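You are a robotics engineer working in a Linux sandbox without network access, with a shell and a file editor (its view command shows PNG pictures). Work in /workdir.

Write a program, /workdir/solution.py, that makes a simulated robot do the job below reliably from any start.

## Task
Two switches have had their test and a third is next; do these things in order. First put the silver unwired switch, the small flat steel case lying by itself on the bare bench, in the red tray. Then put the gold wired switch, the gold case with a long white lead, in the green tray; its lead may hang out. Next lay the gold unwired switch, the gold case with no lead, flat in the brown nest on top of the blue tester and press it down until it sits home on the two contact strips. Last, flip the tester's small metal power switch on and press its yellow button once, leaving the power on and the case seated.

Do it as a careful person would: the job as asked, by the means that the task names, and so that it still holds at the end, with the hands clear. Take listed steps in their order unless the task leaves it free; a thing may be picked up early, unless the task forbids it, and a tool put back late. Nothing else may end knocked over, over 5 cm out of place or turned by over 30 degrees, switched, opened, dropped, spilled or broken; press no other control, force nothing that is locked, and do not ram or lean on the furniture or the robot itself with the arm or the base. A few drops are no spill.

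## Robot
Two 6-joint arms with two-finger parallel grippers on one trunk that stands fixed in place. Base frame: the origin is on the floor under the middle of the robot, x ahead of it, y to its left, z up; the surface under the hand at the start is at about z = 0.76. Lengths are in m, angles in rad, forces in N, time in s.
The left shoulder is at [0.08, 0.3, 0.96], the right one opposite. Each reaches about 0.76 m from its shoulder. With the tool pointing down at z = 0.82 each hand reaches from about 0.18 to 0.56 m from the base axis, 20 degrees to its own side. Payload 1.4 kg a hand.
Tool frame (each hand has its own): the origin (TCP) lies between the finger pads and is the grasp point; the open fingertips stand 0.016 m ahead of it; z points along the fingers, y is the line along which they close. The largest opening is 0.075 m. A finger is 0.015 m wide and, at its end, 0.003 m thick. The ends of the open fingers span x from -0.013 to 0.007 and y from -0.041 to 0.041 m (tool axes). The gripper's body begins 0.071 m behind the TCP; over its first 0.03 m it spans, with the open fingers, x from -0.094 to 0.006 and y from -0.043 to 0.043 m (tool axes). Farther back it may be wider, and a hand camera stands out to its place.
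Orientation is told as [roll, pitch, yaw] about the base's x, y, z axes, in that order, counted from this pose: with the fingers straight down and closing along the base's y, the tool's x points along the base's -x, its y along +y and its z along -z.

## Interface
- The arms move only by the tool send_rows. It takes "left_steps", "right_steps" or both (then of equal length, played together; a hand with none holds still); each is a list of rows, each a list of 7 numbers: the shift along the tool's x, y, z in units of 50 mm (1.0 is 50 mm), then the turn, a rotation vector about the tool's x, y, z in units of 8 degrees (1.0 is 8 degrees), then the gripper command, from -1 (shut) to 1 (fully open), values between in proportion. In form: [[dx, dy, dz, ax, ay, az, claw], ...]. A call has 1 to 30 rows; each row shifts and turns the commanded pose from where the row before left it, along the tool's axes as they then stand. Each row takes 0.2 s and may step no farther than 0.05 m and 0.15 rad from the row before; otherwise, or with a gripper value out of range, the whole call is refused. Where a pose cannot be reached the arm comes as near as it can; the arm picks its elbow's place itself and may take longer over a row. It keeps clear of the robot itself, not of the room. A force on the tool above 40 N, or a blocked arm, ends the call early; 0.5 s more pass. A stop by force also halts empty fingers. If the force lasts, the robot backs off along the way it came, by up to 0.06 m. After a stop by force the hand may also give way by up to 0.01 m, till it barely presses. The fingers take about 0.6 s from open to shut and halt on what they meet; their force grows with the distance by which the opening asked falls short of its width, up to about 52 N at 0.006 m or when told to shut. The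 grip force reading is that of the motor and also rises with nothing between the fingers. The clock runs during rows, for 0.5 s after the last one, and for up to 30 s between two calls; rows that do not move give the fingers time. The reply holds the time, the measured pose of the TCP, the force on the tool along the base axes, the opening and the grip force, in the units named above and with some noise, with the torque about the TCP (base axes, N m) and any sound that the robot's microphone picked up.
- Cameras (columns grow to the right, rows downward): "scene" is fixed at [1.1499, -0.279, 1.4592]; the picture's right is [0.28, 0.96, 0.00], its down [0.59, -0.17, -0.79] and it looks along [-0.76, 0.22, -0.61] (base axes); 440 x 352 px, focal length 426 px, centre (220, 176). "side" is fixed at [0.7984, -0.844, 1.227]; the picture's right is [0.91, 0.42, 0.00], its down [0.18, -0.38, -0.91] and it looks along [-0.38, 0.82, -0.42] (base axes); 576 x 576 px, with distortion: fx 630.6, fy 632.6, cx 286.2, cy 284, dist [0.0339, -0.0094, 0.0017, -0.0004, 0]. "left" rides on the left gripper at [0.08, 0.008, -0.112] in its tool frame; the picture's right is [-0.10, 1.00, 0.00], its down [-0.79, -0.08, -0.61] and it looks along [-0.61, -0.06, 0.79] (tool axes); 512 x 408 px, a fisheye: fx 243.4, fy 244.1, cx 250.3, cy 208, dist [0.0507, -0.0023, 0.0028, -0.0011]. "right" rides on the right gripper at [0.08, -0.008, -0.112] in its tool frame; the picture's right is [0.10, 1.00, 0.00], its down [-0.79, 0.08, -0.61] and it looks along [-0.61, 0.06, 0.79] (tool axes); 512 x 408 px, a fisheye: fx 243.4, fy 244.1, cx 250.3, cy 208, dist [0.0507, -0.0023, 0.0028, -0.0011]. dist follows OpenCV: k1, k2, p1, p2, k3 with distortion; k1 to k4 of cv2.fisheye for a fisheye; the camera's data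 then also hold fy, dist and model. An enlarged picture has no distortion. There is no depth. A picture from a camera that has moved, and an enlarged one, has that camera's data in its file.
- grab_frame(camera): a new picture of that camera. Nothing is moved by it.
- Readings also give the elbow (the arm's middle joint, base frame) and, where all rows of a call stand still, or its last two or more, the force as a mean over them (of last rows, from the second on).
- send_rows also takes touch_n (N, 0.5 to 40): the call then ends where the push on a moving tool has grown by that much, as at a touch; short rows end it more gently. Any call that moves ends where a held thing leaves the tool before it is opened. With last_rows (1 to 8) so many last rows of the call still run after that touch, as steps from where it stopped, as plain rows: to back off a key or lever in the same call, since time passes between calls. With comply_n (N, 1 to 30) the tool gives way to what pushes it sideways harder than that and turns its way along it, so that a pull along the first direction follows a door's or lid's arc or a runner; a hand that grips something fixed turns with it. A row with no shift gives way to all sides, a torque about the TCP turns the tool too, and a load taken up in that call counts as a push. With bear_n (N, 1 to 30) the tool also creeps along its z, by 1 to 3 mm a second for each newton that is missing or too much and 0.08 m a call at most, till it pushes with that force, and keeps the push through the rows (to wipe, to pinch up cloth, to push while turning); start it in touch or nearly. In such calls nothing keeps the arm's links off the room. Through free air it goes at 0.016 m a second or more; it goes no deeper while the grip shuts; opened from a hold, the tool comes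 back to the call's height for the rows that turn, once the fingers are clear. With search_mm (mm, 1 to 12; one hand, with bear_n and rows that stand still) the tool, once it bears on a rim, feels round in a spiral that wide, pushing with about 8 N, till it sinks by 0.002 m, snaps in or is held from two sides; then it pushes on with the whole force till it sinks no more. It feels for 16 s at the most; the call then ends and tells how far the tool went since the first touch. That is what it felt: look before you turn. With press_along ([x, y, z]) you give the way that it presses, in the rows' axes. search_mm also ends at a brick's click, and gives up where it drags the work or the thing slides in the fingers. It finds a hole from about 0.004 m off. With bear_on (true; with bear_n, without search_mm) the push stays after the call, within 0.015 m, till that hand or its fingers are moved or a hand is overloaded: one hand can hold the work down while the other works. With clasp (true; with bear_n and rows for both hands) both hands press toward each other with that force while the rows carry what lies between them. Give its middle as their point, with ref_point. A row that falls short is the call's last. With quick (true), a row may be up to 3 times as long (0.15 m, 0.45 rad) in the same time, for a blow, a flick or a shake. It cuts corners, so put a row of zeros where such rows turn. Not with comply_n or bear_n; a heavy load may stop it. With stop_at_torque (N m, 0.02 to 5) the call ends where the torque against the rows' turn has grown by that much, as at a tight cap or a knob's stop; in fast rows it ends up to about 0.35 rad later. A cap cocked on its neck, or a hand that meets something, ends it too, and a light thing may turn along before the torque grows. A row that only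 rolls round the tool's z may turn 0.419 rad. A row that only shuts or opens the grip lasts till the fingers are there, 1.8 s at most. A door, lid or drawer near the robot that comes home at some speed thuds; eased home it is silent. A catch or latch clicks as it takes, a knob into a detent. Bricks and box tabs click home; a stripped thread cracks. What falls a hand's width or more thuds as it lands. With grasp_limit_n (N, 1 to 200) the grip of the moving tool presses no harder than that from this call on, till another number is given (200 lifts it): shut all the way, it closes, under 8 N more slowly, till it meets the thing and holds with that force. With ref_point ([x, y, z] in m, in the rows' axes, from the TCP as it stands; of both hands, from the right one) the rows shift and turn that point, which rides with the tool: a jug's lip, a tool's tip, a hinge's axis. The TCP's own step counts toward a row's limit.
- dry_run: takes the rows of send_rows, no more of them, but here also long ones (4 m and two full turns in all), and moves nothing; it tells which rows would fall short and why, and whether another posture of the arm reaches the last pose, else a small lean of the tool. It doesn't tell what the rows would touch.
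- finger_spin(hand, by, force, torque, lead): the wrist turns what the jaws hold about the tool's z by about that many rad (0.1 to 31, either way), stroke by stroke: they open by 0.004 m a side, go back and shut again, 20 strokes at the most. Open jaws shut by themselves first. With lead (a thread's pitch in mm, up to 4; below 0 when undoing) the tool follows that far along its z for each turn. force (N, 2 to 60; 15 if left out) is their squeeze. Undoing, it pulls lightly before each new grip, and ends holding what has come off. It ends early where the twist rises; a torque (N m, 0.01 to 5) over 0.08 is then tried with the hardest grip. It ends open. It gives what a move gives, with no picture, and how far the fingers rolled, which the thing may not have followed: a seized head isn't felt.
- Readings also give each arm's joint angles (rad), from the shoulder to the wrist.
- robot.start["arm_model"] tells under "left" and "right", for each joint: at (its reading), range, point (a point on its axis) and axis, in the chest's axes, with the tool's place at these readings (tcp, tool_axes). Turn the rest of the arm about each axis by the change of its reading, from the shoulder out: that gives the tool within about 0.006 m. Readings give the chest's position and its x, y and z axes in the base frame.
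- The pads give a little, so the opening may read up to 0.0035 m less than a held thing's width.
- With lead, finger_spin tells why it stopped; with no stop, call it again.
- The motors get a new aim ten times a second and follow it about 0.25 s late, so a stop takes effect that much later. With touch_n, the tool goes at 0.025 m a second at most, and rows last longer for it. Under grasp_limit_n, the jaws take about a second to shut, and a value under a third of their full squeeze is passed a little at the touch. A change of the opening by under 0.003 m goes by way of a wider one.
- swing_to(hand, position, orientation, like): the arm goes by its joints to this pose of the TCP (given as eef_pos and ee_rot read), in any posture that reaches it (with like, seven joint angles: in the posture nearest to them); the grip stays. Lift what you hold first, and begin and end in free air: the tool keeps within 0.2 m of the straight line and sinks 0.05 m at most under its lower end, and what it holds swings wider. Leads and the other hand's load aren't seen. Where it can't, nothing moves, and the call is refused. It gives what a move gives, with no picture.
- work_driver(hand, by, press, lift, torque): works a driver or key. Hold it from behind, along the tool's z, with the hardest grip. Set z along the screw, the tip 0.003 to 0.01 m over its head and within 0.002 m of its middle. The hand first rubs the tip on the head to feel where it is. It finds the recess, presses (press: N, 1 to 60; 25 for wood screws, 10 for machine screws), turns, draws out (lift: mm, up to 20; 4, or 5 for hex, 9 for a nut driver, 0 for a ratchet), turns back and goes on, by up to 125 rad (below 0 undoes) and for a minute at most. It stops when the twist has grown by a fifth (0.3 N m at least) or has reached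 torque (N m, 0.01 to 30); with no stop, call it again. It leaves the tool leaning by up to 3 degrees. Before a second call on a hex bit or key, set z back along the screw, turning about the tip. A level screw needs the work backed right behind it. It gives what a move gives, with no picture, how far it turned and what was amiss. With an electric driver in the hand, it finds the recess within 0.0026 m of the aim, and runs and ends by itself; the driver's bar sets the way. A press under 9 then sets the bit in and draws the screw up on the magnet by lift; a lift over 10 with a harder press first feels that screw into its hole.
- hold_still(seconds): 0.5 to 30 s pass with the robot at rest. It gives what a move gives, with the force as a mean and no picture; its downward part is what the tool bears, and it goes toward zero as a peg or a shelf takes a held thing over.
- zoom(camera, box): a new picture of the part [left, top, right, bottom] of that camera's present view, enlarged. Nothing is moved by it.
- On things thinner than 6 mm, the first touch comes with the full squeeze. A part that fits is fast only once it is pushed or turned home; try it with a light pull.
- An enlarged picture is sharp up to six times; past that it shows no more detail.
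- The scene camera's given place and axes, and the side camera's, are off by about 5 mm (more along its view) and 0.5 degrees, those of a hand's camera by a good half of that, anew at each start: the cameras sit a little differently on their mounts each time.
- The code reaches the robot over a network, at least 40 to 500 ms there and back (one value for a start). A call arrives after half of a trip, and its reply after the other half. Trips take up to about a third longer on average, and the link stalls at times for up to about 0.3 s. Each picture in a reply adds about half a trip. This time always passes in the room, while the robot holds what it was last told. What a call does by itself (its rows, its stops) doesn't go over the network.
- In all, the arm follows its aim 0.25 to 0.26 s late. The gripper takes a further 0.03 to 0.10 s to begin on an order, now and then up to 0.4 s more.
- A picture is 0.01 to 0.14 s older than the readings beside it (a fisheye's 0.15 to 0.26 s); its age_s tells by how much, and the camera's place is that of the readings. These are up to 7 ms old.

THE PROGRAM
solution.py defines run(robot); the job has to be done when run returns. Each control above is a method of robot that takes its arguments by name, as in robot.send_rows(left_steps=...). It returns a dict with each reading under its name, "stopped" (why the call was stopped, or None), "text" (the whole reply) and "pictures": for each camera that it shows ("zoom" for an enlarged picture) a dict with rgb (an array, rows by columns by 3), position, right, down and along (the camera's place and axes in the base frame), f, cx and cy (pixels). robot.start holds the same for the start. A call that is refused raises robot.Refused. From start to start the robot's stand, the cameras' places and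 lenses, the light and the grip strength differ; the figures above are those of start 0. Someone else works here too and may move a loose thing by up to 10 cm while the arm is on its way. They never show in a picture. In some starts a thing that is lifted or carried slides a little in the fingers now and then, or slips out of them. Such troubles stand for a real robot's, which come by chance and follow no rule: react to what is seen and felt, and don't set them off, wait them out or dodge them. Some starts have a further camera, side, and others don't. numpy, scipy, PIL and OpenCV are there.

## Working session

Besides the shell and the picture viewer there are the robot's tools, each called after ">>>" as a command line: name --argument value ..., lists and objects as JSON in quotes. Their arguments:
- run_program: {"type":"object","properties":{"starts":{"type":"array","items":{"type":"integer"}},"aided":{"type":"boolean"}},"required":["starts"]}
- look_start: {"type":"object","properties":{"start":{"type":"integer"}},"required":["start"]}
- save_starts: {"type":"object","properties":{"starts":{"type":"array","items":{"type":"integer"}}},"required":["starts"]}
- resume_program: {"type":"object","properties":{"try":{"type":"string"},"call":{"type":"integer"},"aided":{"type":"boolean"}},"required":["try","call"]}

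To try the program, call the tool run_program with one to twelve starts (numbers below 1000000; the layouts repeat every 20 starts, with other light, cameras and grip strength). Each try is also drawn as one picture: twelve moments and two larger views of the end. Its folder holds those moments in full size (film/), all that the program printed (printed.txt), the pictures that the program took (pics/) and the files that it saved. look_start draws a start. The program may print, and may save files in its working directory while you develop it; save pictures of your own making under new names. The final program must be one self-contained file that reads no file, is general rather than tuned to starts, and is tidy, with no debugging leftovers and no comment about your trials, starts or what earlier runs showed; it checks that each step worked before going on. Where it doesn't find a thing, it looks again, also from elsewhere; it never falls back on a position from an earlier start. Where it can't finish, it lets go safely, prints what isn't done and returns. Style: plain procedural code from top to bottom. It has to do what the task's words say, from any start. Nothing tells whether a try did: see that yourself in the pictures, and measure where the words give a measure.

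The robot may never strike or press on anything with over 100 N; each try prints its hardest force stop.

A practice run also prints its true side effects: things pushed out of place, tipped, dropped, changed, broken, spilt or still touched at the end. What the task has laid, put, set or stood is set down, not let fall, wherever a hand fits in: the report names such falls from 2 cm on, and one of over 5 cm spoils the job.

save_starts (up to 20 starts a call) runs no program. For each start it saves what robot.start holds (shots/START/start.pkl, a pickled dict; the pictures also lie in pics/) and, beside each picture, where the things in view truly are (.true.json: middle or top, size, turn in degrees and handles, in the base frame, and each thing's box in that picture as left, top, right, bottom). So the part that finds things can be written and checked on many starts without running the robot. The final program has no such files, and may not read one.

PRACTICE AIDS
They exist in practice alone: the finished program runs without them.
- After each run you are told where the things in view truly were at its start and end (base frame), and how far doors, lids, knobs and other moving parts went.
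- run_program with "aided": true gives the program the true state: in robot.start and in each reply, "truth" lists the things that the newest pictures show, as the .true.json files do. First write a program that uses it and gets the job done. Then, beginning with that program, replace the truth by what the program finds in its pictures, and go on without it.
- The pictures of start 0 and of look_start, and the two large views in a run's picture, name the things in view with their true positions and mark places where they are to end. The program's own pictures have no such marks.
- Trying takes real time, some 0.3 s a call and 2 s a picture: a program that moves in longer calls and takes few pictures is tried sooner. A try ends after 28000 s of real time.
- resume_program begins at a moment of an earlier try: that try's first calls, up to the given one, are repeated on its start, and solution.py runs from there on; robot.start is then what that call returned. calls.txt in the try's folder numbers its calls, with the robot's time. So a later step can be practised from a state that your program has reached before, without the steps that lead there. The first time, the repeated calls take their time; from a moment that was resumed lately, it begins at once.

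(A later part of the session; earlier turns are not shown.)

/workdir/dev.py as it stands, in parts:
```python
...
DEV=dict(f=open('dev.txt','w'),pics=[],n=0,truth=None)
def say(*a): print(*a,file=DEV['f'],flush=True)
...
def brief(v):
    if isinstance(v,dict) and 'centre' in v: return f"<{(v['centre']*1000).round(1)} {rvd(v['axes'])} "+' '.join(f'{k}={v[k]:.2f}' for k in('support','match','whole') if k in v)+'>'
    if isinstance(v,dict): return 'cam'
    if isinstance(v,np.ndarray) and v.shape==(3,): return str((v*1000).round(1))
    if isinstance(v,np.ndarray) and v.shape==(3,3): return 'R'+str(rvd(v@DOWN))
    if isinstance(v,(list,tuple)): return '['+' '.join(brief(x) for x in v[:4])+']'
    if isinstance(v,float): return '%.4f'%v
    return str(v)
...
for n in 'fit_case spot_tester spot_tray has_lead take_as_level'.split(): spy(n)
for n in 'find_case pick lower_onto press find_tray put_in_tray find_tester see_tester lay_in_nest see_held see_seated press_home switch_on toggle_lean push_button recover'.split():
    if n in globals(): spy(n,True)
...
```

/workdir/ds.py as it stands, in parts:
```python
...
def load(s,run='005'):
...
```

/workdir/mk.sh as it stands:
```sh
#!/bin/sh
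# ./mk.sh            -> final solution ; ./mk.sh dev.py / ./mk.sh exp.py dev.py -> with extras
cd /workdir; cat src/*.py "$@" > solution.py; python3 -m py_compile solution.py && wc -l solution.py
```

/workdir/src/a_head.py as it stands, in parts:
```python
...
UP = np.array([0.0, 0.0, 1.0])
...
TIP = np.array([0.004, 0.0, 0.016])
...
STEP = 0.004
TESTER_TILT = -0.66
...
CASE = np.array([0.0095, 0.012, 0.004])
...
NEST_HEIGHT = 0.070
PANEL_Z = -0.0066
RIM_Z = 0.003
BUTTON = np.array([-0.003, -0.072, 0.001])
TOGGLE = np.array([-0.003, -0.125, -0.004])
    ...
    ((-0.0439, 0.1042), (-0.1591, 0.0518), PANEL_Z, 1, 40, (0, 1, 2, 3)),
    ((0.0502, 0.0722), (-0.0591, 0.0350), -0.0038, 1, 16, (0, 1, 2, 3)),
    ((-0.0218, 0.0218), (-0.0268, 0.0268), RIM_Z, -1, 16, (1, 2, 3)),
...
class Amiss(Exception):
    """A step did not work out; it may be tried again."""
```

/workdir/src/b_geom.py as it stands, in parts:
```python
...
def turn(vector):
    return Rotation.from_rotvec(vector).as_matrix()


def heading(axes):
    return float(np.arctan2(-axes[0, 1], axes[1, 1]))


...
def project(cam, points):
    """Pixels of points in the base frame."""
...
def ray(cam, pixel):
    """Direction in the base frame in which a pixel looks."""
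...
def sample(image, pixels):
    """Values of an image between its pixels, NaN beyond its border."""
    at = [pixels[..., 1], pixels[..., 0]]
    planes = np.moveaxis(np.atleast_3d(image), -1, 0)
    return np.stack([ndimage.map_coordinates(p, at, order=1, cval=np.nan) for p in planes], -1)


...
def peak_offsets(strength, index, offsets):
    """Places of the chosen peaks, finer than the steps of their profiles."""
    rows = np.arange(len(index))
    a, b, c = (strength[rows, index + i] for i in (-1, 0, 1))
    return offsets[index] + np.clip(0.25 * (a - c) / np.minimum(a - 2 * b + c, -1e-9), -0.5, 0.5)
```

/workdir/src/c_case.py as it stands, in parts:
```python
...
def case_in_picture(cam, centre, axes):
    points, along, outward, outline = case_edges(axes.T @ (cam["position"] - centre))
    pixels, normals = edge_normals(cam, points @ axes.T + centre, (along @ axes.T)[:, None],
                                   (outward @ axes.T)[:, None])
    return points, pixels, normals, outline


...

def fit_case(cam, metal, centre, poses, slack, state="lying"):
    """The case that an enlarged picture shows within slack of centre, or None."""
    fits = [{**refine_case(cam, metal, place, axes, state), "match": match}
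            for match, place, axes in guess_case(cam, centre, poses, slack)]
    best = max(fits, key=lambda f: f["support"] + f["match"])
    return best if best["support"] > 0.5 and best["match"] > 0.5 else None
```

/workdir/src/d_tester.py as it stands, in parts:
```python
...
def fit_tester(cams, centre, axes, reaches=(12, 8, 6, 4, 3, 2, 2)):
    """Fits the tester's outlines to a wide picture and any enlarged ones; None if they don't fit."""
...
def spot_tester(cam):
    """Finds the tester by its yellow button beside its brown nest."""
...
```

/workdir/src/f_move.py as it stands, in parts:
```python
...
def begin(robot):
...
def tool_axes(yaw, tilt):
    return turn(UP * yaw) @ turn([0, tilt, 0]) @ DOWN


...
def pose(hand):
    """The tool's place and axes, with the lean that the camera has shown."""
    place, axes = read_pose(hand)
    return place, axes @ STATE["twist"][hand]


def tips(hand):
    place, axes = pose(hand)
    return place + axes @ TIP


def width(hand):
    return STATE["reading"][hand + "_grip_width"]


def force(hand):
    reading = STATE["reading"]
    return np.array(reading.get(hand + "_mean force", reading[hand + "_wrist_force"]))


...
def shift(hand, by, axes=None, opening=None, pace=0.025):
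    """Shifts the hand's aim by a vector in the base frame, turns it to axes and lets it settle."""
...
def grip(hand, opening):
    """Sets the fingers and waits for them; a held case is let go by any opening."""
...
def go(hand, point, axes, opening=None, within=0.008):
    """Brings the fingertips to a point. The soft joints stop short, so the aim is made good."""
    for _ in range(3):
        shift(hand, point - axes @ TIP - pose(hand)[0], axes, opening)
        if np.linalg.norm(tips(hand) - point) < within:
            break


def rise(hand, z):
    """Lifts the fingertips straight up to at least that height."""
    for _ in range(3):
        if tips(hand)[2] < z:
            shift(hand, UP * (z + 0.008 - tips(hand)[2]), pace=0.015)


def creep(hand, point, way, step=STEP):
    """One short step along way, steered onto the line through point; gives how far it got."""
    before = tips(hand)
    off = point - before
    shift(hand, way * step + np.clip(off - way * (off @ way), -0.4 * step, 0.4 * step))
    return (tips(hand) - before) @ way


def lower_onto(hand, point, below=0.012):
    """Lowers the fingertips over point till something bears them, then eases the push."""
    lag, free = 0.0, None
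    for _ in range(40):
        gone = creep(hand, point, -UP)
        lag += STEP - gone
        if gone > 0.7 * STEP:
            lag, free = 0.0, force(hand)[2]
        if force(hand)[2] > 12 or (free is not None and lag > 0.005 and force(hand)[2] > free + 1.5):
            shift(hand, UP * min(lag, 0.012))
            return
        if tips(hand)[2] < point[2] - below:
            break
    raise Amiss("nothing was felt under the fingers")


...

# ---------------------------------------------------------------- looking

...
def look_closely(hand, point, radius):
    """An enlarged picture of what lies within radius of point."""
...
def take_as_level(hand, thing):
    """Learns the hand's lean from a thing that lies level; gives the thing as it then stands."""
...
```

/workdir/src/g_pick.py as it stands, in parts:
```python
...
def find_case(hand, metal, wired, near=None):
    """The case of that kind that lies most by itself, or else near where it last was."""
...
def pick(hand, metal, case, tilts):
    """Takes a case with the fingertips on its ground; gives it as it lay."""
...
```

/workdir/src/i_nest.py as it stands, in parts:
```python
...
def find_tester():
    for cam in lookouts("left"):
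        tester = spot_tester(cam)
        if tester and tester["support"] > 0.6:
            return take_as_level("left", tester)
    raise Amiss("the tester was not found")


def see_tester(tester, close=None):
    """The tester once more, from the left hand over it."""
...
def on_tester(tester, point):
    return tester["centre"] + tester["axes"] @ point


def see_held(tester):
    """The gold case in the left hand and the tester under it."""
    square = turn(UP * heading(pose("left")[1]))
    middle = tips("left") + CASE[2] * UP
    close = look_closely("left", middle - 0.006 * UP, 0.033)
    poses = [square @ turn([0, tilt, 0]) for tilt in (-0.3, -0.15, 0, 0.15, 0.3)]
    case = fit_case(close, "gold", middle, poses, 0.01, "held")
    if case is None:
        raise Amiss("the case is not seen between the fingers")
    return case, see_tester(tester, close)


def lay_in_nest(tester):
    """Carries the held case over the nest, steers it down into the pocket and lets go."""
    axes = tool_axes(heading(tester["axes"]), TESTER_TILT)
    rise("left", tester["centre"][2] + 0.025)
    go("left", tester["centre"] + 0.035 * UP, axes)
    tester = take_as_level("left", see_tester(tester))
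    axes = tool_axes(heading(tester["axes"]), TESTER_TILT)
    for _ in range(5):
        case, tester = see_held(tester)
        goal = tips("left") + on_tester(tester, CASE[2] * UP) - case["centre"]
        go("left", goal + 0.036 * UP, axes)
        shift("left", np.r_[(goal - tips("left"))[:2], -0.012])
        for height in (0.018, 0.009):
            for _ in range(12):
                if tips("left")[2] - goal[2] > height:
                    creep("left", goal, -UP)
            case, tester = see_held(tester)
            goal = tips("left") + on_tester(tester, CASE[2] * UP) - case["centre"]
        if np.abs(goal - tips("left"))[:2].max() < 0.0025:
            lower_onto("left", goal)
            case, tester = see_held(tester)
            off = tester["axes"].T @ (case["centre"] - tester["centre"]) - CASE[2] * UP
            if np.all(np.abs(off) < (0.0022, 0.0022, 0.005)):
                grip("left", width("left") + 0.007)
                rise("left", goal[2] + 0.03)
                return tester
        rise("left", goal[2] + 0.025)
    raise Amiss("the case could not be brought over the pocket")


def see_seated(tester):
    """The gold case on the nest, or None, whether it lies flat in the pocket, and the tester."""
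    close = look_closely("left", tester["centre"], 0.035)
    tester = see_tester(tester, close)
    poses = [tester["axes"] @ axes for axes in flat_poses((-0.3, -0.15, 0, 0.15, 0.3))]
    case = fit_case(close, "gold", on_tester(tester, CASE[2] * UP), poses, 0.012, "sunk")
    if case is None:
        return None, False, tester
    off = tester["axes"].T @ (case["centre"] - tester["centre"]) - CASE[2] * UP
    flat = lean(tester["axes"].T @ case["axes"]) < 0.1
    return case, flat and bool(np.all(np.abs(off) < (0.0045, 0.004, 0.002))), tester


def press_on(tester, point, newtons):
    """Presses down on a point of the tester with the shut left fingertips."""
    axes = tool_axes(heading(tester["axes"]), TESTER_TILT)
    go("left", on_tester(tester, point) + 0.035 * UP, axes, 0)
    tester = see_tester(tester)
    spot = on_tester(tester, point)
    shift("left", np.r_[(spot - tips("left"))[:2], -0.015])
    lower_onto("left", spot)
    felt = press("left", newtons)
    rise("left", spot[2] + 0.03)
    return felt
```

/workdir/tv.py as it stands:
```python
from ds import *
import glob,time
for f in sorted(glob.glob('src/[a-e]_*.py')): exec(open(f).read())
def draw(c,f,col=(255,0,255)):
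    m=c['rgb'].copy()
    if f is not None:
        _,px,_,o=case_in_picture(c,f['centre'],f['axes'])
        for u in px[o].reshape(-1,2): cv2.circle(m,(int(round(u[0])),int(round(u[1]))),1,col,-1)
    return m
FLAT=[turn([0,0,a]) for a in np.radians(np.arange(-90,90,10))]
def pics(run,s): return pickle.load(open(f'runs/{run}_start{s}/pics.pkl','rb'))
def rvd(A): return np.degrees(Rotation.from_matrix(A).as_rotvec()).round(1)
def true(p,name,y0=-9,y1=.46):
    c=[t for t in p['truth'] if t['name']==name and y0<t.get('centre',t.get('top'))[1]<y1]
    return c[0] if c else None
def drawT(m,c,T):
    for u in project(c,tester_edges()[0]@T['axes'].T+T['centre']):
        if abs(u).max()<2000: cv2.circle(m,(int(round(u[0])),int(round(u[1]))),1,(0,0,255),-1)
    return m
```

View /workdir/v.png

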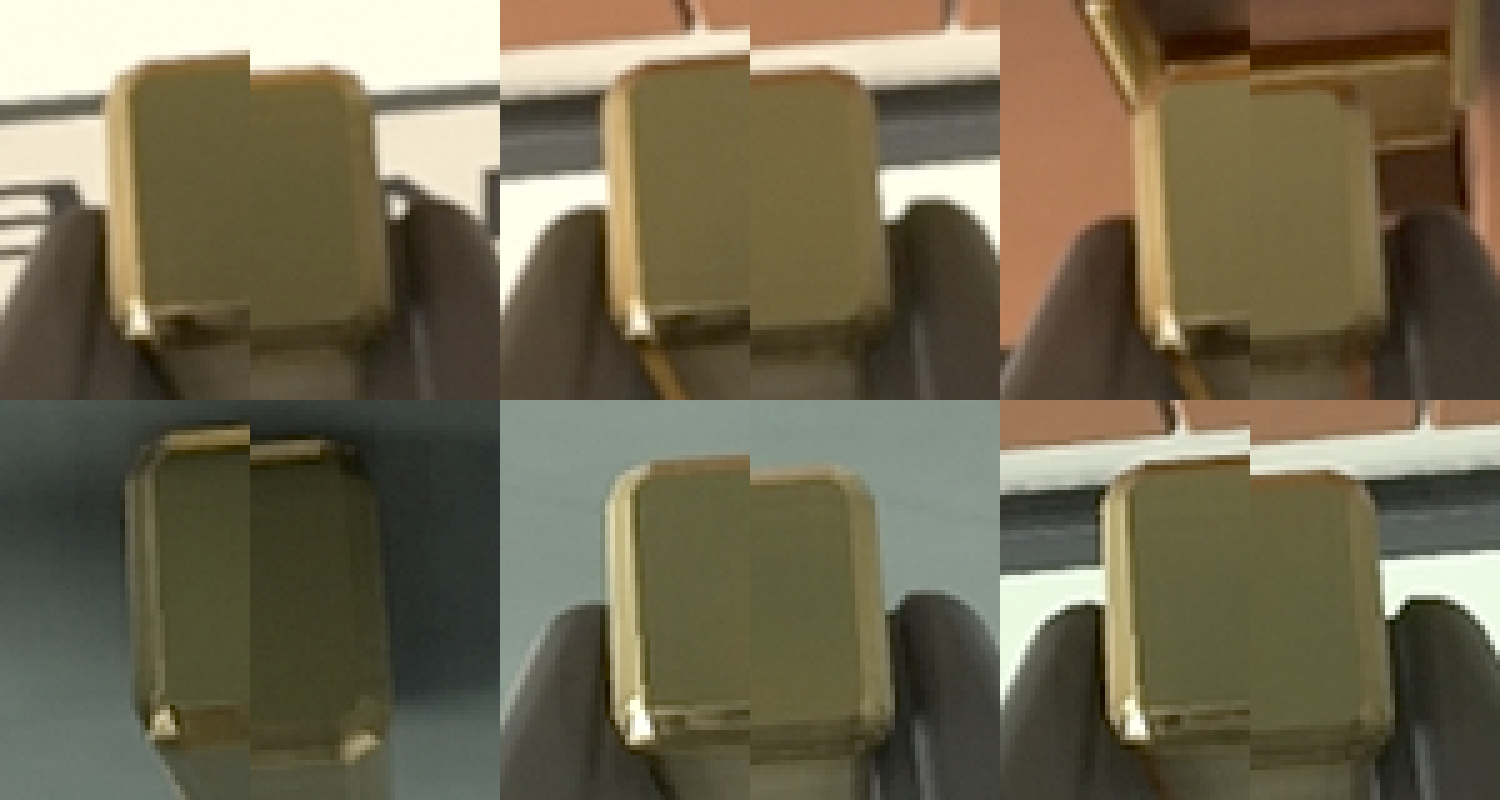

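```bash
cd /workdir && grep -n "" runs/006_start2/dev.txt | sed -n 20,100p | cut -c1-150
```

```text
20:  9 zoom #4 unw[500, -130, 764] y-90 t0 wir[520, -240, 764] y-90 t0 unw[460, 330, 764] y-90 t0 switch=-18.0 button=-0.0
21:= fit_case <[459.4 332.  761.4] [ 0.1 -0.6 -0.7] support=0.94 match=0.91>
22:= take_as_level <[458.8 331.9 761.4] [ 0.  -0.  -0.7] support=0.94 match=0.91>
23:  10 l t=9.6 p=[452.1 331.6 808.2] r=[ -1.7 -35.1  -0.1] F=[ 0.9 -0.3  2.1] w=50.1 
24:  11 l t=10.8 p=[452.7 332.  791.3] r=[ -1.7 -35.2  -0.1] F=[ 0.8 -0.8  2.4] w=50.1 
25:> lower_onto left [458.8 331.9 757.4]
26:  12 l t=12.0 p=[451.9 331.9 786.8] r=[ -1.7 -35.2   0. ] F=[ 0.7 -0.6  2. ] w=50.1 
27:  13 l t=13.2 p=[451.8 332.  782.6] r=[ -1.7 -35.2   0. ] F=[-0.1 -0.5  2.3] w=50.1 
28:  14 l t=14.4 p=[451.2 332.  778.3] r=[ -1.7 -35.1   0. ] F=[-0.2 -0.5  2.4] w=50.1 
29:  15 l t=15.6 p=[451.  332.2 773.9] r=[ -1.8 -34.9   0. ] F=[-1.3 -0.4  2.4] w=50.1 
30:  16 l t=16.7 p=[451.5 332.3 769.9] r=[ -1.8 -34.9   0. ] F=[-2.9 -0.9  4.7] w=50.1 
31:  17 l t=17.9 p=[451.6 332.  769.8] r=[ -1.7 -34.9  -0.1] F=[-4.8 -0.9  7.6] w=49.7 
32:  18 l t=19.1 p=[451.7 332.1 769.5] r=[ -1.7 -34.9  -0.1] F=[-9.1 -1.6 12.2] w=49.7 
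33:  19 l t=20.3 p=[451.7 332.2 769.9] r=[ -1.7 -34.8   0. ] F=[-5.  -0.9  4.7] w=49.9 
34:  20 zoom #5 unw[500, -130, 764] y-90 t0 wir[520, -240, 764] y-90 t0 unw[460, 330, 764] y-90 t0 switch=-18.0 button=-0.0
35:= fit_case <[459.7 332.  761. ] [-0.2  1.2 -0.6] support=0.86 match=0.88>
36:  21 l t=22.9 p=[453.9 332.9 770.8] r=[ -1.5 -35.2  -0.2] F=[-2.9 -0.5  2.8] w=22.5 
37:  22 l t=24.1 p=[454.  332.9 770.8] r=[ -1.5 -35.2  -0.2] F=[-2.5 -0.6  2.4] w=22.5 
38:= pick <[459.7 332.  761. ] [-0.2  1.2 -0.6] support=0.86 match=0.88>
39:> lay_in_nest <[596.2 332.  833. ] [-0.  0. -1.] support=0.88>
40:  23 l t=26.6 p=[450.8 332.3 870.1] r=[ -1.7 -34.    0. ] F=[ 1.  -0.1 -2.8] w=22.5 
41:  24 l t=27.8 p=[450.2 332.3 880.7] r=[ -1.7 -34.    0. ] F=[-0.5 -0.4 -3. ] w=22.5 
42:  25 l t=30.0 p=[591.4 333.2 894.9] r=[ -1.3 -36.   -0.8] F=[-7.1  0.3 -0.9] w=22.5 
43:  26 l t=31.2 p=[591.6 332.6 886.2] r=[ -1.2 -35.4  -0.5] F=[-0.1 -0.   1.9] w=22.5 
44:> see_tester <[596.2 332.  833. ] [-0.  0. -1.] support=0.88>
45:  27 grab_frame #6 unw[500, -130, 764] y-90 t0 wir[520, -240, 764] y-90 t0 unw[598, 332, 879] y-90 t0 switch=-18.0 button=-0.0
46:= see_tester <[598.  333.7 827.2] [-0.  -0.4 -0.7] support=0.94>
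47:= take_as_level <[597.6 333.8 827.2] [-0.  -0.  -0.7] support=0.94>
48:> see_held <[597.6 333.8 827.2] [-0.  -0.  -0.7] support=0.94>
49:  28 zoom #7 unw[500, -130, 764] y-90 t0 wir[520, -240, 764] y-90 t0 unw[598, 332, 879] y-90 t0 switch=-18.0 button=-0.0
50:= fit_case <[599.9 334.3 875.8] [ 0.4 -0.5 -1.2] support=0.98 match=0.87>
51:> see_tester <[597.6 333.8 827.2] [-0.  -0.  -0.7] support=0.94> cam
52:  29 grab_frame #8 unw[500, -130, 764] y-90 t0 wir[520, -240, 764] y-90 t0 unw[598, 332, 879] y-90 t0 switch=-18.0 button=-0.0
53:= see_tester <[597.3 334.1 827.9] [ 0.2 -0.1 -0.7] support=0.73>
54:= see_held [<[599.9 334.3 875.8] [ 0.4 -0.5 -1.2] support=0.98 match=0.87> <[597.3 334.1 827.9] [ 0.2 -0.1 -0.7] support=0.73>]
55:  30 l t=33.2 p=[588.9 332.  877.9] r=[ -1.  -35.1  -0.3] F=[1.3 0.6 2.1] w=22.5 
56:  31 l t=34.4 p=[589.4 332.  867.7] r=[ -1.  -35.2  -0.3] F=[-0.1  0.6  2. ] w=22.5 
57:  32 l t=35.6 p=[589.4 332.  863.3] r=[ -1.  -35.2  -0.3] F=[1.1 0.4 2. ] w=22.5 
58:  33 l t=36.8 p=[588.6 332.1 859.2] r=[ -1.  -35.1  -0.3] F=[-0.9  0.5  1.8] w=22.5 
59:> see_held <[597.3 334.1 827.9] [ 0.2 -0.1 -0.7] support=0.73>
60:  34 zoom #9 unw[500, -130, 764] y-90 t0 wir[520, -240, 764] y-90 t0 unw[595, 332, 852] y-90 t0 switch=-18.0 button=-0.0
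61:= fit_case <[596.9 334.  848.4] [ 0.3 -0.6 -0.7] support=1.00 match=0.88>
62:> see_tester <[597.3 334.1 827.9] [ 0.2 -0.1 -0.7] support=0.73> cam
63:  35 grab_frame #10 unw[500, -130, 764] y-90 t0 wir[520, -240, 764] y-90 t0 unw[595, 332, 852] y-90 t0 switch=-18.0 button=-0.0
64:= see_tester <[597.3 334.4 827.5] [ 0.2 -0.1 -0.7] support=0.58>
65:= see_held [<[596.9 334.  848.4] [ 0.3 -0.6 -0.7] support=1.00 match=0.88> <[597.3 334.4 827.5] [ 0.2 -0.1 -0.7] support=0.58>]
66:  36 l t=38.5 p=[589.3 332.6 855.6] r=[ -1.  -35.2  -0.3] F=[-0.3 -0.2  1.6] w=22.5 
67:  37 l t=39.7 p=[589.6 332.4 851.7] r=[ -1.  -35.2  -0.3] F=[-0.   0.   1.8] w=22.5 
68:  38 l t=40.9 p=[589.  332.4 847.3] r=[ -1.  -35.2  -0.3] F=[0.1 0.2 1.7] w=22.5 
69:> see_held <[597.3 334.4 827.5] [ 0.2 -0.1 -0.7] support=0.58>
70:  39 zoom #11 unw[500, -130, 764] y-90 t0 wir[520, -240, 764] y-90 t0 unw[595, 332, 840] y-90 t0 switch=-18.0 button=-0.0
71:= fit_case <[592.7 334.3 838.3] [ 0.3  1.  -0.7] support=1.00 match=0.87>
72:> see_tester <[597.3 334.4 827.5] [ 0.2 -0.1 -0.7] support=0.58> cam
73:  40 grab_frame #12 unw[500, -130, 764] y-90 t0 wir[520, -240, 764] y-90 t0 unw[595, 332, 840] y-90 t0 switch=-18.0 button=-0.0
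74:= see_tester <[597.3 334.7 827.3] [ 0.2 -0.  -0.7] support=0.68>
75:= see_held [<[592.7 334.3 838.3] [ 0.3  1.  -0.7] support=1.00 match=0.87> <[597.3 334.7 827.3] [ 0.2 -0.  -0.7] support=0.68>]
76:  41 l t=42.8 p=[583.2 332.1 853.4] r=[ -1.2 -33.2  -0.1] F=[-0.2  0.1 -3.4] w=22.5 
77:  42 l t=44.2 p=[585.2 332.  876.8] r=[ -1.2 -33.7  -0.2] F=[-1.4  0.1 -2.7] w=22.5 
78:> see_held <[597.3 334.7 827.3] [ 0.2 -0.  -0.7] support=0.68>
79:  43 zoom #13 unw[500, -130, 764] y-90 t0 wir[520, -240, 764] y-90 t0 unw[591, 331, 868] y-90 t1 switch=-18.0 button=-0.0
80:= fit_case <[592.9 333.7 866. ] [ 0.2  1.  -0.7] support=1.00 match=0.87>
81:> see_tester <[597.3 334.7 827.3] [ 0.2 -0.  -0.7] support=0.68> cam
82:  44 grab_frame #14 unw[500, -130, 764] y-90 t0 wir[520, -240, 764] y-90 t0 unw[591, 331, 868] y-90 t1 switch=-18.0 button=-0.0
83:= see_tester <[597.6 334.4 828.3] [ 0.1 -0.2 -0.7] support=0.74>
84:= see_held [<[592.9 333.7 866. ] [ 0.2  1.  -0.7] support=1.00 match=0.87> <[597.6 334.4 828.3] [ 0.1 -0.2 -0.7] support=0.74>]
85:  45 l t=46.1 p=[588.8 332.6 879.7] r=[ -1.1 -34.8  -0.2] F=[ 4.4  0.5 -1. ] w=22.5 
86:  46 l t=47.2 p=[593.5 333.  877.8] r=[ -1.  -36.3  -0.3] F=[4.4 0.2 1.1] w=22.5 
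87:  47 l t=48.4 p=[590.4 332.9 872.2] r=[ -1.  -35.9  -0.3] F=[3.4 0.4 1.1] w=22.5 
88:  48 l t=49.6 p=[590.2 332.5 869.2] r=[ -1.  -36.1  -0.3] F=[1.9 0.5 1.1] w=22.5 
89:  49 l t=50.8 p=[589.1 332.6 865.5] r=[ -1.  -36.2  -0.3] F=[3.4 0.  1.4] w=22.5 
90:  50 l t=52.0 p=[589.6 332.9 864.7] r=[ -1.  -36.4  -0.3] F=[0.  0.1 1.9] w=22.5 
91:  51 l t=53.2 p=[590.1 332.6 863.2] r=[ -1.  -36.7  -0.3] F=[-0.5 -0.1  1.8] w=22.5 
92:  52 l t=54.4 p=[589.4 332.2 859.8] r=[ -0.9 -36.8  -0.3] F=[ 0.7 -0.4  2.3] w=22.5 
93:> see_held <[597.6 334.4 828.3] [ 0.1 -0.2 -0.7] support=0.74>
94:  53 zoom #15 unw[500, -130, 764] y-90 t0 wir[520, -240, 764] y-90 t0 unw[596, 331, 853] y-90 t2 switch=-18.0 button=-0.0
95:= fit_case <[597.4 334.2 849.4] [ 0.4 -2.2 -0.7] support=1.00 match=0.86>
96:> see_tester <[597.6 334.4 828.3] [ 0.1 -0.2 -0.7] support=0.74> cam
97:  54 grab_frame #16 unw[500, -130, 764] y-90 t0 wir[520, -240, 764] y-90 t0 unw[596, 331, 853] y-90 t2 switch=-18.0 button=-0.0
98:= see_tester <[597.3 334.8 827. ] [ 0.2 -0.1 -0.7] support=0.67>
99:= see_held [<[597.4 334.2 849.4] [ 0.4 -2.2 -0.7] support=1.00 match=0.86> <[597.3 334.8 827. ] [ 0.2 -0.1 -0.7] support=0.67>]
100:  55 l t=56.1 p=[588.9 332.9 855.7] r=[ -1.  -36.8  -0.3] F=[0.2 0.  1.4] w=22.5 
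```

```bash
cd /workdir && cat > t9.py <<'E'
from tv import *
import sys
TR={1:np.array([5.1,-1.2,-15.8]),2:np.array([3.6,1.6,-10.1])}
def prof(z,f):
    # profiles across rear vertical edges
    out=[]
    rgb=cv2.GaussianBlur(z['rgb'].astype(np.float32),(0,0),.5)
    pts,px,n,o=case_in_picture(z,f['centre'],f['axes'])
    for k in range(len(pts)):
        if o[k] and pts[k,2,0]<-.008 and abs(pts[k,0,2]-pts[k,4,2])>.003:
            offs=np.arange(-8,10.1,.5)
            p=sample(rgb,px[k][:,None]+offs[:,None]*n[k][:,None])
            g=np.linalg.norm(p[:,2:]-p[:,:-2],axis=-1)
            for j in range(5):
                pk=(g[j]==ndimage.maximum_filter1d(g[j],5))&(g[j]>8)
                out.append(f"  y{np.sign(pts[k,2,1]):+.0f} z{pts[k,j,2]*1000:+.1f} "+' '.join(f'{a:+.1f}:{b:.0f}' for a,b in zip(offs[1:-1][pk],g[j][pk])))
    return out
for s,ii in ((1,(13,15,17)),(2,(7,9))):
  P=pics('006',s)
  for i in ii:
    z=P[i]['cam']; p,R=P[i]['pose']; T=spot_tester(P[i+1]['cam'])
    sq=turn(UP*heading(R)); f=fit_case(z,'gold',p+R@TIP+CASE[2]*UP,[sq@turn([0,t,0]) for t in(-.15,0,.15)],.01,'held')
    # slide along the ray to the true depth
    want=p+T['axes']@TR[s]/1000; d=f['centre']-z['position']; f['centre']=z['position']+d*((want-z['position'])@d)/(d@d)
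    print(s,i,(T['axes'].T@(f['centre']-want)*1000).round(1)); print('\n'.join(prof(z,f)))
E
python3 t9.py
```

```text
1 13 [0.4 0.5 0.9]
  y+1 z-2.7 -7.5:8 -2.0:12
  y+1 z-1.4 -2.0:123
  y+1 z+0.0 -0.5:100 +2.5:113
  y+1 z+1.4 -1.5:31
  y+1 z+2.7 +1.5:13
  y-1 z-2.7 -3.0:60 +3.0:56
  y-1 z-1.4 -2.5:80 +1.5:61
  y-1 z+0.0 -3.0:84 +3.0:85 +9.0:8
  y-1 z+1.4 -3.5:66 +2.5:97 +5.5:13
  y-1 z+2.7 -4.0:128 -1.0:125 +2.0:38 +8.0:9
1 15 [0.5 0.5 1.3]
  y+1 z-2.7 -2.0:34
  y+1 z-1.4 -2.0:12
  y+1 z+0.0 -2.0:120 +2.5:119 +9.5:9
  y+1 z+1.4 -1.5:35
  y+1 z+2.7 +1.5:8
  y-1 z-2.7 -3.0:57 +2.0:85
  y-1 z-1.4 -3.0:70 +2.5:74
  y-1 z+0.0 -3.0:70 +2.5:79 +9.5:51
  y-1 z+1.4 -3.5:57 +2.5:94 +5.5:11
  y-1 z+2.7 -4.5:126 -1.5:117 +2.0:40 +8.5:8
1 17 [0.5 0.4 1.3]
  y+1 z-2.7 +0.0:14
  y+1 z-1.4 +0.5:47
  y+1 z+0.0 -5.5:9 +0.0:22 +4.5:24
  y+1 z+1.4 -5.5:9 +0.5:51
  y+1 z+2.7 +0.5:16 +3.5:12
  y-1 z-2.7 -5.0:38 -0.5:35 +2.0:20
  y-1 z-1.4 -5.0:63 -2.0:8 +0.5:42
  y-1 z+0.0 -5.0:64 +0.5:80 +7.5:20
  y-1 z+1.4 -5.5:54 +0.5:97 +3.5:11
  y-1 z+2.7 -6.5:111 -3.5:97 +0.5:51
2 7 [0.4 0.4 1.1]
  y+1 z-2.7 -7.0:14 -2.0:41
  y+1 z-1.4 -7.0:19 -2.0:34
  y+1 z+0.0 -7.5:18 -4.0:10 -2.0:40
  y+1 z+1.4 -7.5:21 -2.0:62
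  y+1 z+2.7 -7.5:13 -2.0:30 +2.0:8
  y-1 z-2.7 -2.5:117 +0.5:42 +2.5:78
  y-1 z-1.4 -3.0:103 +2.5:65
  y-1 z+0.0 -3.0:85 +2.5:116 +9.5:16
  y-1 z+1.4 -3.5:121 +2.5:127 +5.0:13
  y-1 z+2.7 -4.5:137 -1.5:111 +2.0:113 +7.0:9
2 9 [0.3 0.6 0.9]
  y+1 z-2.7 -7.0:11 -2.0:42
  y+1 z-1.4 -7.5:10 -2.0:96 +5.0:13 +7.5:14 +9.5:12
  y+1 z+0.0 -7.5:8 -2.0:173 +0.5:149
  y+1 z+1.4 -1.5:45
  y+1 z+2.7 -7.5:12 -1.5:38
  y-1 z-2.7 -2.5:91 +2.5:126
  y-1 z-1.4 -3.0:86 +2.5:94
  y-1 z+0.0 -3.0:76 +2.5:115 +9.5:27
  y-1 z+1.4 -3.5:102 +2.5:122 +5.0:11
  y-1 z+2.7 -4.0:155 -2.0:107 +2.0:113 +8.0:9
```

```bash
cd /workdir && python3 - <<'E'
s=open('src/c_case.py').read()
s=s.replace('''def fit_case(cam''','''def gauge_case(cam, case):
    """Sets a case's distance by its width between the upright edges of its silhouette.

    Its bevels mirror the surroundings, so these are the outermost edges nearby.
    """
    points, pixels, normals, outline = case_in_picture(cam, case["centre"], case["axes"])
    upright = outline & (np.ptp(points[..., 2], axis=1) > CASE[2])
    if upright.sum() != 2:
        return case
    pixels, normals = pixels[upright], normals[upright, 2]
    rows = np.linspace(pixels[:, 0], pixels[:, -1], 11, axis=1)
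    ray_length = np.linalg.norm(case["centre"] - cam["position"])
    offsets = np.arange(-0.0007, 0.0011, 0.5 * ray_length / cam["f"]) * cam["f"] / ray_length
    plain = cv2.GaussianBlur(cam["rgb"].astype(np.float32), (0, 0), 0.5)
    profiles = sample(plain, rows[:, :, None] + offsets[:, None] * normals[:, None, None])
    steps = np.nan_to_num(profiles[:, :, 2:] - profiles[:, :, :-2])
    strength = np.median(np.linalg.norm(steps, axis=-1), axis=1)
    peaks = strength - ndimage.grey_opening(strength, (1, 11))
    peaks *= strength == ndimage.maximum_filter(strength, (1, 5))
    peaks[:, [0, -1]] = 0
    clear = peaks > np.maximum(0.15 * peaks.max(1, keepdims=True), 3)
    if not clear.any(1).all():
        return case
    index = (clear * np.arange(peaks.shape[1])).argmax(1)
    moved = peak_offsets(strength, index, offsets[1:-1])[:, None] * normals
    span = pixels[0, 2] - pixels[1, 2]
    scale = np.linalg.norm(span) / np.linalg.norm(span + moved[0] - moved[1])
    way = ray(cam, project(cam, case["centre"]) + moved.mean(0))
    return {**case, "centre": cam["position"] + scale * ray_length * way}


def fit_case(cam''')
s=s.replace('''    return best if best["support"] > 0.5 and best["match"] > 0.5 else None''','''    if best["support"] < 0.5 or best["match"] < 0.5:
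        return None
    return gauge_case(cam, best) if metal == "gold" else best''')
open('src/c_case.py','w').write(s)
E
cat > t7.py <<'E'
from tv import *
TR={1:np.array([5.1,-1.2,-15.8]),2:np.array([3.6,1.6,-10.1])}
for s in (1,2):
  P=pics('006',s); T=None
  for i in range(5,len(P)-1):
    z,r=P[i]['cam'],P[i+1]['cam']
    if z.get('model')=='fisheye' or r.get('model')!='fisheye': continue
    T=spot_tester(r) or T
    if T is None: continue
    p,R=P[i]['pose']; tc=true(P[i+1],'unwired switch',.1); N=np.array(true(P[i+1],'tester nest')['top']); d=np.array(tc['centre'])-N
    if d[2]<-.02: continue
    B=fit_tester([r,z],T['centre'],T['axes'])
    sq=turn(UP*heading(R)); f=fit_case(z,'gold',p+R@TIP+CASE[2]*UP,[sq@turn([0,t,0]) for t in(-.15,0,.15)],.01,'held')
    print(s,i,(d*1000).round(),'err',f and (1000*(B['axes'].T@(f['centre']-B['centre'])-d)).round(1),'off',f and (1000*B['axes'].T@(f['centre']-p)).round(1),f and rvd(B['axes'].T@f['axes']),tc['tilt'])
E
python3 t7.py
```

```text
1 5 [  7. -24.  35.] err [-149.9    5.7 -101. ] off [  5.6  -1.9 -13.1] [0.1 2.4 0.3] 2
1 7 [  7. -25.  35.] err [0.4 1.1 1.2] off [  5.   -1.  -14.4] [-0.5  2.5 -0.4] 2
1 9 [-3. -1. 20.] err [0.5 0.5 1.7] off [  4.6  -0.8 -14.3] [-0.2  2.1 -0. ] 2
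1 11 [-4. -1. 11.] err [-0.2  0.5  2.4] off [  4.9  -0.9 -13.7] [-0.2 -6.6 -0.1] 2
1 13 [-6. -1. 37.] err [-0.4  0.4  1.2] off [  4.6  -0.9 -14.5] [-0.2  2.5  0. ] 2
1 15 [-3.  0. 21.] err [-0.6 -0.3  0.9] off [  5.   -1.  -14.3] [-0.2  0.6 -0.1] 1
1 17 [-4.  0. 12.] err [-0.5 -0.2  0.8] off [  5.2  -0.8 -14.3] [-0.2  0.8 -0.2] 0
1 19 [-9. -1. 31.] err [0.  0.5 0.9] off [  4.9  -0.9 -14.7] [-0.2  2.8  0. ] 3
1 21 [-5.  0. 21.] err [0.1 0.1 1.4] off [  5.1  -1.1 -14.3] [-0.2  0.5 -0.1] 1
1 23 [-6.  0. 11.] err [-0.6  0.1  1.9] off [  5.4  -1.  -14.2] [-0.2  1.9 -0.1] 0
1 25 [-10.   0.  33.] err [-0.2 -0.1  1.4] off [  5.   -1.  -14.3] [-0.1  2.2 -0.2] 2
1 27 [-5.  0. 23.] err [0.2 0.2 1.7] off [  4.5  -0.9 -14.3] [-0.1  1.6 -0.3] 2
1 29 [-6.  0. 13.] err [0.7 0.3 0.9] off [  4.9  -0.8 -15. ] [-0.2  0.6 -0.4] 2
1 31 [-10.   0.  28.] err [ 0.8 -0.   1.1] off [  4.4  -0.8 -15. ] [-0.1  3.8 -0.2] 4
1 33 [-6.  0. 22.] err [-0.5  0.1  1.1] off [  4.6  -1.  -14.1] [-0.   1.7 -0.4] 2
1 35 [-5.  0. 11.] err [-0.3  0.1  1.2] off [  5.3  -1.  -14.4] [-0.1  3.5 -0.4] 1
2 5 [-2.  0. 49.] err [-139.2   -3.4 -113.4] off [ 5.5 -0.  -8.1] [-0.2  2.   0. ] 0
2 7 [-2.  0. 49.] err [-0.   0.4  0.5] off [ 3.6  1.7 -8.9] [ 0.3 -0.4 -0.5] 0
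2 9 [-5.  0. 22.] err [-0.4 -0.4  0.7] off [ 3.3  1.9 -9. ] [ 0.1 -0.5 -0. ] 0
2 11 [-5.  0. 10.] err [ 0.4 -0.4  1.1] off [ 3.6  1.9 -8.9] [ 0.1  1.  -0.1] 0
2 13 [-9. -1. 38.] err [0.1 0.3 1.4] off [ 3.3  1.7 -9.2] [ 0.1  1.3 -0.1] 1
2 15 [-4. -1. 23.] err [-0.2  0.4  0.8] off [ 3.6  2.  -9. ] [ 0.2 -2.1 -0.1] 2
2 17 [-5. -1. 11.] err [0.5 0.4 0.9] off [ 3.8  1.9 -9.2] [-0.1 -3.2  0. ] 2
2 19 [-9. -1. 38.] err [0.5 0.1 1.2] off [ 3.2  1.6 -8.9] [ 0.1 -0.4 -0.2] 0
2 21 [-5. -1. 23.] err [0.4 0.5 1.5] off [ 3.7  1.7 -8.7] [ 0.1 -2.1 -0.1] 2
2 23 [-5.  0. 11.] err [ 0.1 -0.4  1.7] off [ 3.8  1.7 -8.7] [ 0.1 -0.4 -0.1] 2
2 25 [1. 0. 4.] err [-0.2 -0.1  1.8] off [ 3.5  1.7 -8.5] [ 0.1 -4.  -0.1] 3
2 27 [-10.  -1.  36.] err [0.7 0.3 1. ] off [ 3.4  1.7 -9. ] [ 0.  -0.3 -0.1] 0
2 29 [-5.  0. 23.] err [ 0.4 -0.2  1.3] off [ 3.8  1.6 -8.9] [ 0.2 -2.1 -0.4] 2
2 31 [-5.  0. 12.] err [-11.1   1.6   5.5] off [-7.6  3.3 -4.3] [-0.2 -8.6 -0.2] 2
2 33 [-9.  0. 40.] err [-0.1 -0.2  1.1] off [ 3.7  1.8 -8.9] [ 0.1 -0.4 -0.3] 0
2 35 [-4.  0. 22.] err [-0.3  0.1  0.7] off [ 3.4  1.8 -9. ] [-0.  -2.2 -0.3] 1
2 37 [-5.  0. 10.] err [-0.4  0.1  1.7] off [ 3.5  1.8 -8.8] [-0.5 -0.7 -0. ] 1
```

```bash
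cd /workdir && python3 - <<'E'
import json,glob
f=sorted(glob.glob('shots/0/**/*scene*.true.json',recursive=True))[0]
T=json.load(open(f)); T=T if isinstance(T,list) else T['things']
for t in T:
    if any(k in t['name'] for k in('tester','test b','tray','lamp')): print({k:v for k,v in t.items() if k!='box'})
E
```

```text
{'name': 'red parts tray', 'top': [0.43, -0.15, 0.763], 'size': [0.136, 0.106], 'yaw': -90.0}
{'name': 'green parts tray', 'top': [0.43, -0.4, 0.763], 'size': [0.136, 0.106], 'yaw': -90.0}
{'name': 'tester nest', 'top': [0.65, 0.232, 0.83], 'size': [0.03, 0.025], 'yaw': -90.0}
{'name': 'tester power switch', 'centre': [0.643, 0.107, 0.839], 'handles': [[0.641, 0.107, 0.845]], 'moves': 'turns', 'axis': [0.0, 1.0, 0.0], 'pivot': [0.647, 0.107, 0.826], 'now': -18.0, 'shut_open': [-18.0, 18.0]}
{'name': 'test button', 'centre': [0.647, 0.16, 0.827], 'moves': 'slides', 'axis': [0.0, 0.0, -1.0], 'now': -0.0, 'shut_open': [0.0, 0.004]}
{'name': 'parts tray', 'centre': [0.43, -0.4, 0.78], 'size': [0.15, 0.12, 0.04], 'yaw': -90.0, 'tilt': 0, 'foot_top_z': [0.76, 0.8]}
{'name': 'parts tray', 'centre': [0.43, -0.15, 0.78], 'size': [0.15, 0.12, 0.04], 'yaw': -90.0, 'tilt': 0, 'foot_top_z': [0.76, 0.8]}
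```

```bash
cd /workdir && python3 - <<'E'
import re
s=open('src/a_head.py').read()
s=s.replace("PANEL_Z = -0.0066","PANEL_Z = -0.0078").replace("RIM_Z = 0.003","RIM_Z = 0.0018").replace("-0.0038, 1, 16","-0.0050, 1, 16")
open('src/a_head.py','w').write(s)
s=open('src/f_move.py').read()
a=s.index("def creep("); b=s.index("# ---------------------------------------------------------------- looking")
s=s[:a]+'''def creep(hand, point, way, extra=0):
    """One short step along way, steered onto the line through point.

    Gives the part of the step that the hand did not follow.
    """
    before = tips(hand)
    off = point - before
    by = way * STEP + np.clip(off - way * (off @ way), -0.35 * STEP, 0.35 * STEP) + extra
    shift(hand, by)
    return by - (tips(hand) - before)


def lower_onto(hand, point, newtons=1.5):
    """Lowers the fingertips over point till something bears them with that force, then eases off."""
    lag, free = np.zeros(3), None
    for _ in range(50):
        # A borne arm gives way forward as well as upward, so its aim goes back as it goes down.
        borne = free is not None and lag[2] < -0.6 * STEP
        short = creep(hand, point, -UP, np.array([-0.45 * STEP * borne, 0, 0]))
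        lag += short
        push = force(hand)[2]
        if short[2] > -0.3 * STEP and push < 6:
            lag, free = np.zeros(3), min(push, 3)
        if push > newtons + 9 or (free is not None and lag[2] < -0.005 and push > free + newtons):
            shift(hand, -lag, pace=0.01)
            return
        if tips(hand)[2] < point[2] - 0.014:
            break
    shift(hand, -lag, pace=0.01)
    raise Amiss("nothing was felt under the fingers")


'''+s[b:]
open('src/f_move.py','w').write(s)
s=open('src/i_nest.py').read()
a=s.index("def lay_in_nest("); b=s.index("def see_seated")
s=s[:a]+'''def lay_in_nest(tester):
    """Carries the held case over the nest, steers it down into the pocket and lets go."""
    axes = tool_axes(heading(tester["axes"]), TESTER_TILT)
    rise("left", tester["centre"][2] + 0.02)
    go("left", tester["centre"] + 0.035 * UP, axes)
    tester = take_as_level("left", see_tester(tester))
    axes = tool_axes(heading(tester["axes"]), TESTER_TILT)
    for _ in range(5):
        goal, tester = aim_at_nest(tester)
        go("left", goal + 0.04 * UP, axes)
        shift("left", np.r_[(goal - tips("left"))[:2], -0.014])
        for height in (0.024, 0.016):
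            descend("left", goal, height)
            goal, tester = aim_at_nest(tester)
        descend("left", goal, 0.008)
        if np.abs(goal - tips("left"))[:2].max() < 0.0018:
            lower_onto("left", goal)
            if np.all(np.abs(goal - tips("left")) < (0.003, 0.003, 0.006)):
                grip("left", width("left") + 0.007)
                rise("left", goal[2] + 0.03)
                return tester
        rise("left", goal[2] + 0.025)
    raise Amiss("the case could not be brought over the pocket")


'''+s[b:]
a=s.index("def see_held("); b=s.index("def lay_in_nest")
s=s[:a]+'''def aim_at_nest(tester):
    """Where the left fingertips must go for the held case to lie in the pocket, and the tester."""
    square = turn(UP * heading(pose("left")[1]))
    middle = tips("left") + CASE[2] * UP
    close = look_closely("left", middle - 0.006 * UP, 0.033)
    poses = [square @ turn([0, tilt, 0]) for tilt in (-0.3, -0.15, 0, 0.15, 0.3)]
    case = fit_case(close, "gold", middle, poses, 0.01, "held")
    if case is None:
        raise Amiss("the case is not seen between the fingers")
    tester = see_tester(tester, close)
    return tips("left") + on_tester(tester, CASE[2] * UP) - case["centre"], tester


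'''+s[b:]
a=s.index("def press_on(")
s=s[:a]+'''def press_on(tester, point, newtons):
    """Presses down once on a point of the tester with the shut left fingertips."""
    axes = tool_axes(heading(tester["axes"]), TESTER_TILT)
    go("left", on_tester(tester, point) + 0.04 * UP, axes, 0)
    tester = see_tester(tester)
    spot = on_tester(tester, point)
    shift("left", np.r_[(spot - tips("left"))[:2], -0.018])
    lower_onto("left", spot, newtons)
    rise("left", spot[2] + 0.03)
    return tester
'''
open('src/i_nest.py','w').write(s)
s=open('src/f_move.py').read()
s=s.replace('''def lower_onto(''','''def descend(hand, point, height):
    """Creeps down over point till the fingertips are no more than height above it."""
    for _ in range(14):
        if tips(hand)[2] - point[2] > height:
            creep(hand, point, -UP)


def lower_onto(''')
open('src/f_move.py','w').write(s)
s=open('dev.py').read()
s=s.replace("see_held see_seated","aim_at_nest see_seated press_on")
open('dev.py','w').write(s)
E
cat > exp.py <<'E'
def run(robot):
    begin(robot)
    tester = find_tester()
    case = find_case("left","gold",False)
    pick("left","gold",case,[TESTER_TILT])
    tester = lay_in_nest(tester)
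    case, ok, tester = see_seated(tester)
    press_on(tester, CASE[2]*2*UP, 15)
    case, ok, tester = see_seated(tester)
    axes = tool_axes(heading(tester["axes"]), -0.72)
    go("left", on_tester(tester, TOGGLE+[-0.045,0,0.045]), axes, 0)
    tester = see_tester(tester, look_closely("left", on_tester(tester,TOGGLE+[0.02,0.03,0]), 0.08))
    goal = on_tester(tester, TOGGLE+[0,0,0.010])
    way = tester["axes"][:,0]
    go("left", goal-0.04*way+0.008*UP, axes)
    for i in range(12):
        if (goal-tips("left"))@way > 0.018: creep("left", goal, way)
    for i in range(10):
        tester = see_tester(tester, look_closely("left", on_tester(tester,TOGGLE+[0,0,0.01]), 0.03))
        goal = on_tester(tester, TOGGLE+[0,0,0.010])
        say('   tip',brief(tester["axes"].T@(tips("left")-on_tester(tester,TOGGLE))))
        if [x for x in DEV['truth'] if x['name']=='tester power switch'][0]['now']>17: break
        creep("left", goal, way)
    shift("left", -0.015*way+0.01*UP)
    go("left", on_tester(tester, TOGGLE+[-0.045,0,0.045]), axes, 0)
    tester = see_tester(tester, look_closely("left", on_tester(tester,TOGGLE+[0.02,0.03,0]), 0.08))
    go("left", on_tester(tester, BUTTON+[0,0,0.04]), axes, 0)
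    look_closely("left", on_tester(tester,np.array([0.04,-0.05,0])), 0.08)
    press_on(tester, BUTTON, 8)
    for i in range(3):
        look_closely("left", on_tester(tester,np.array([0.04,-0.05,0])), 0.08)
        robot.hold_still(seconds=2)
E
./mk.sh exp.py dev.py
```

```text
915 solution.py
```

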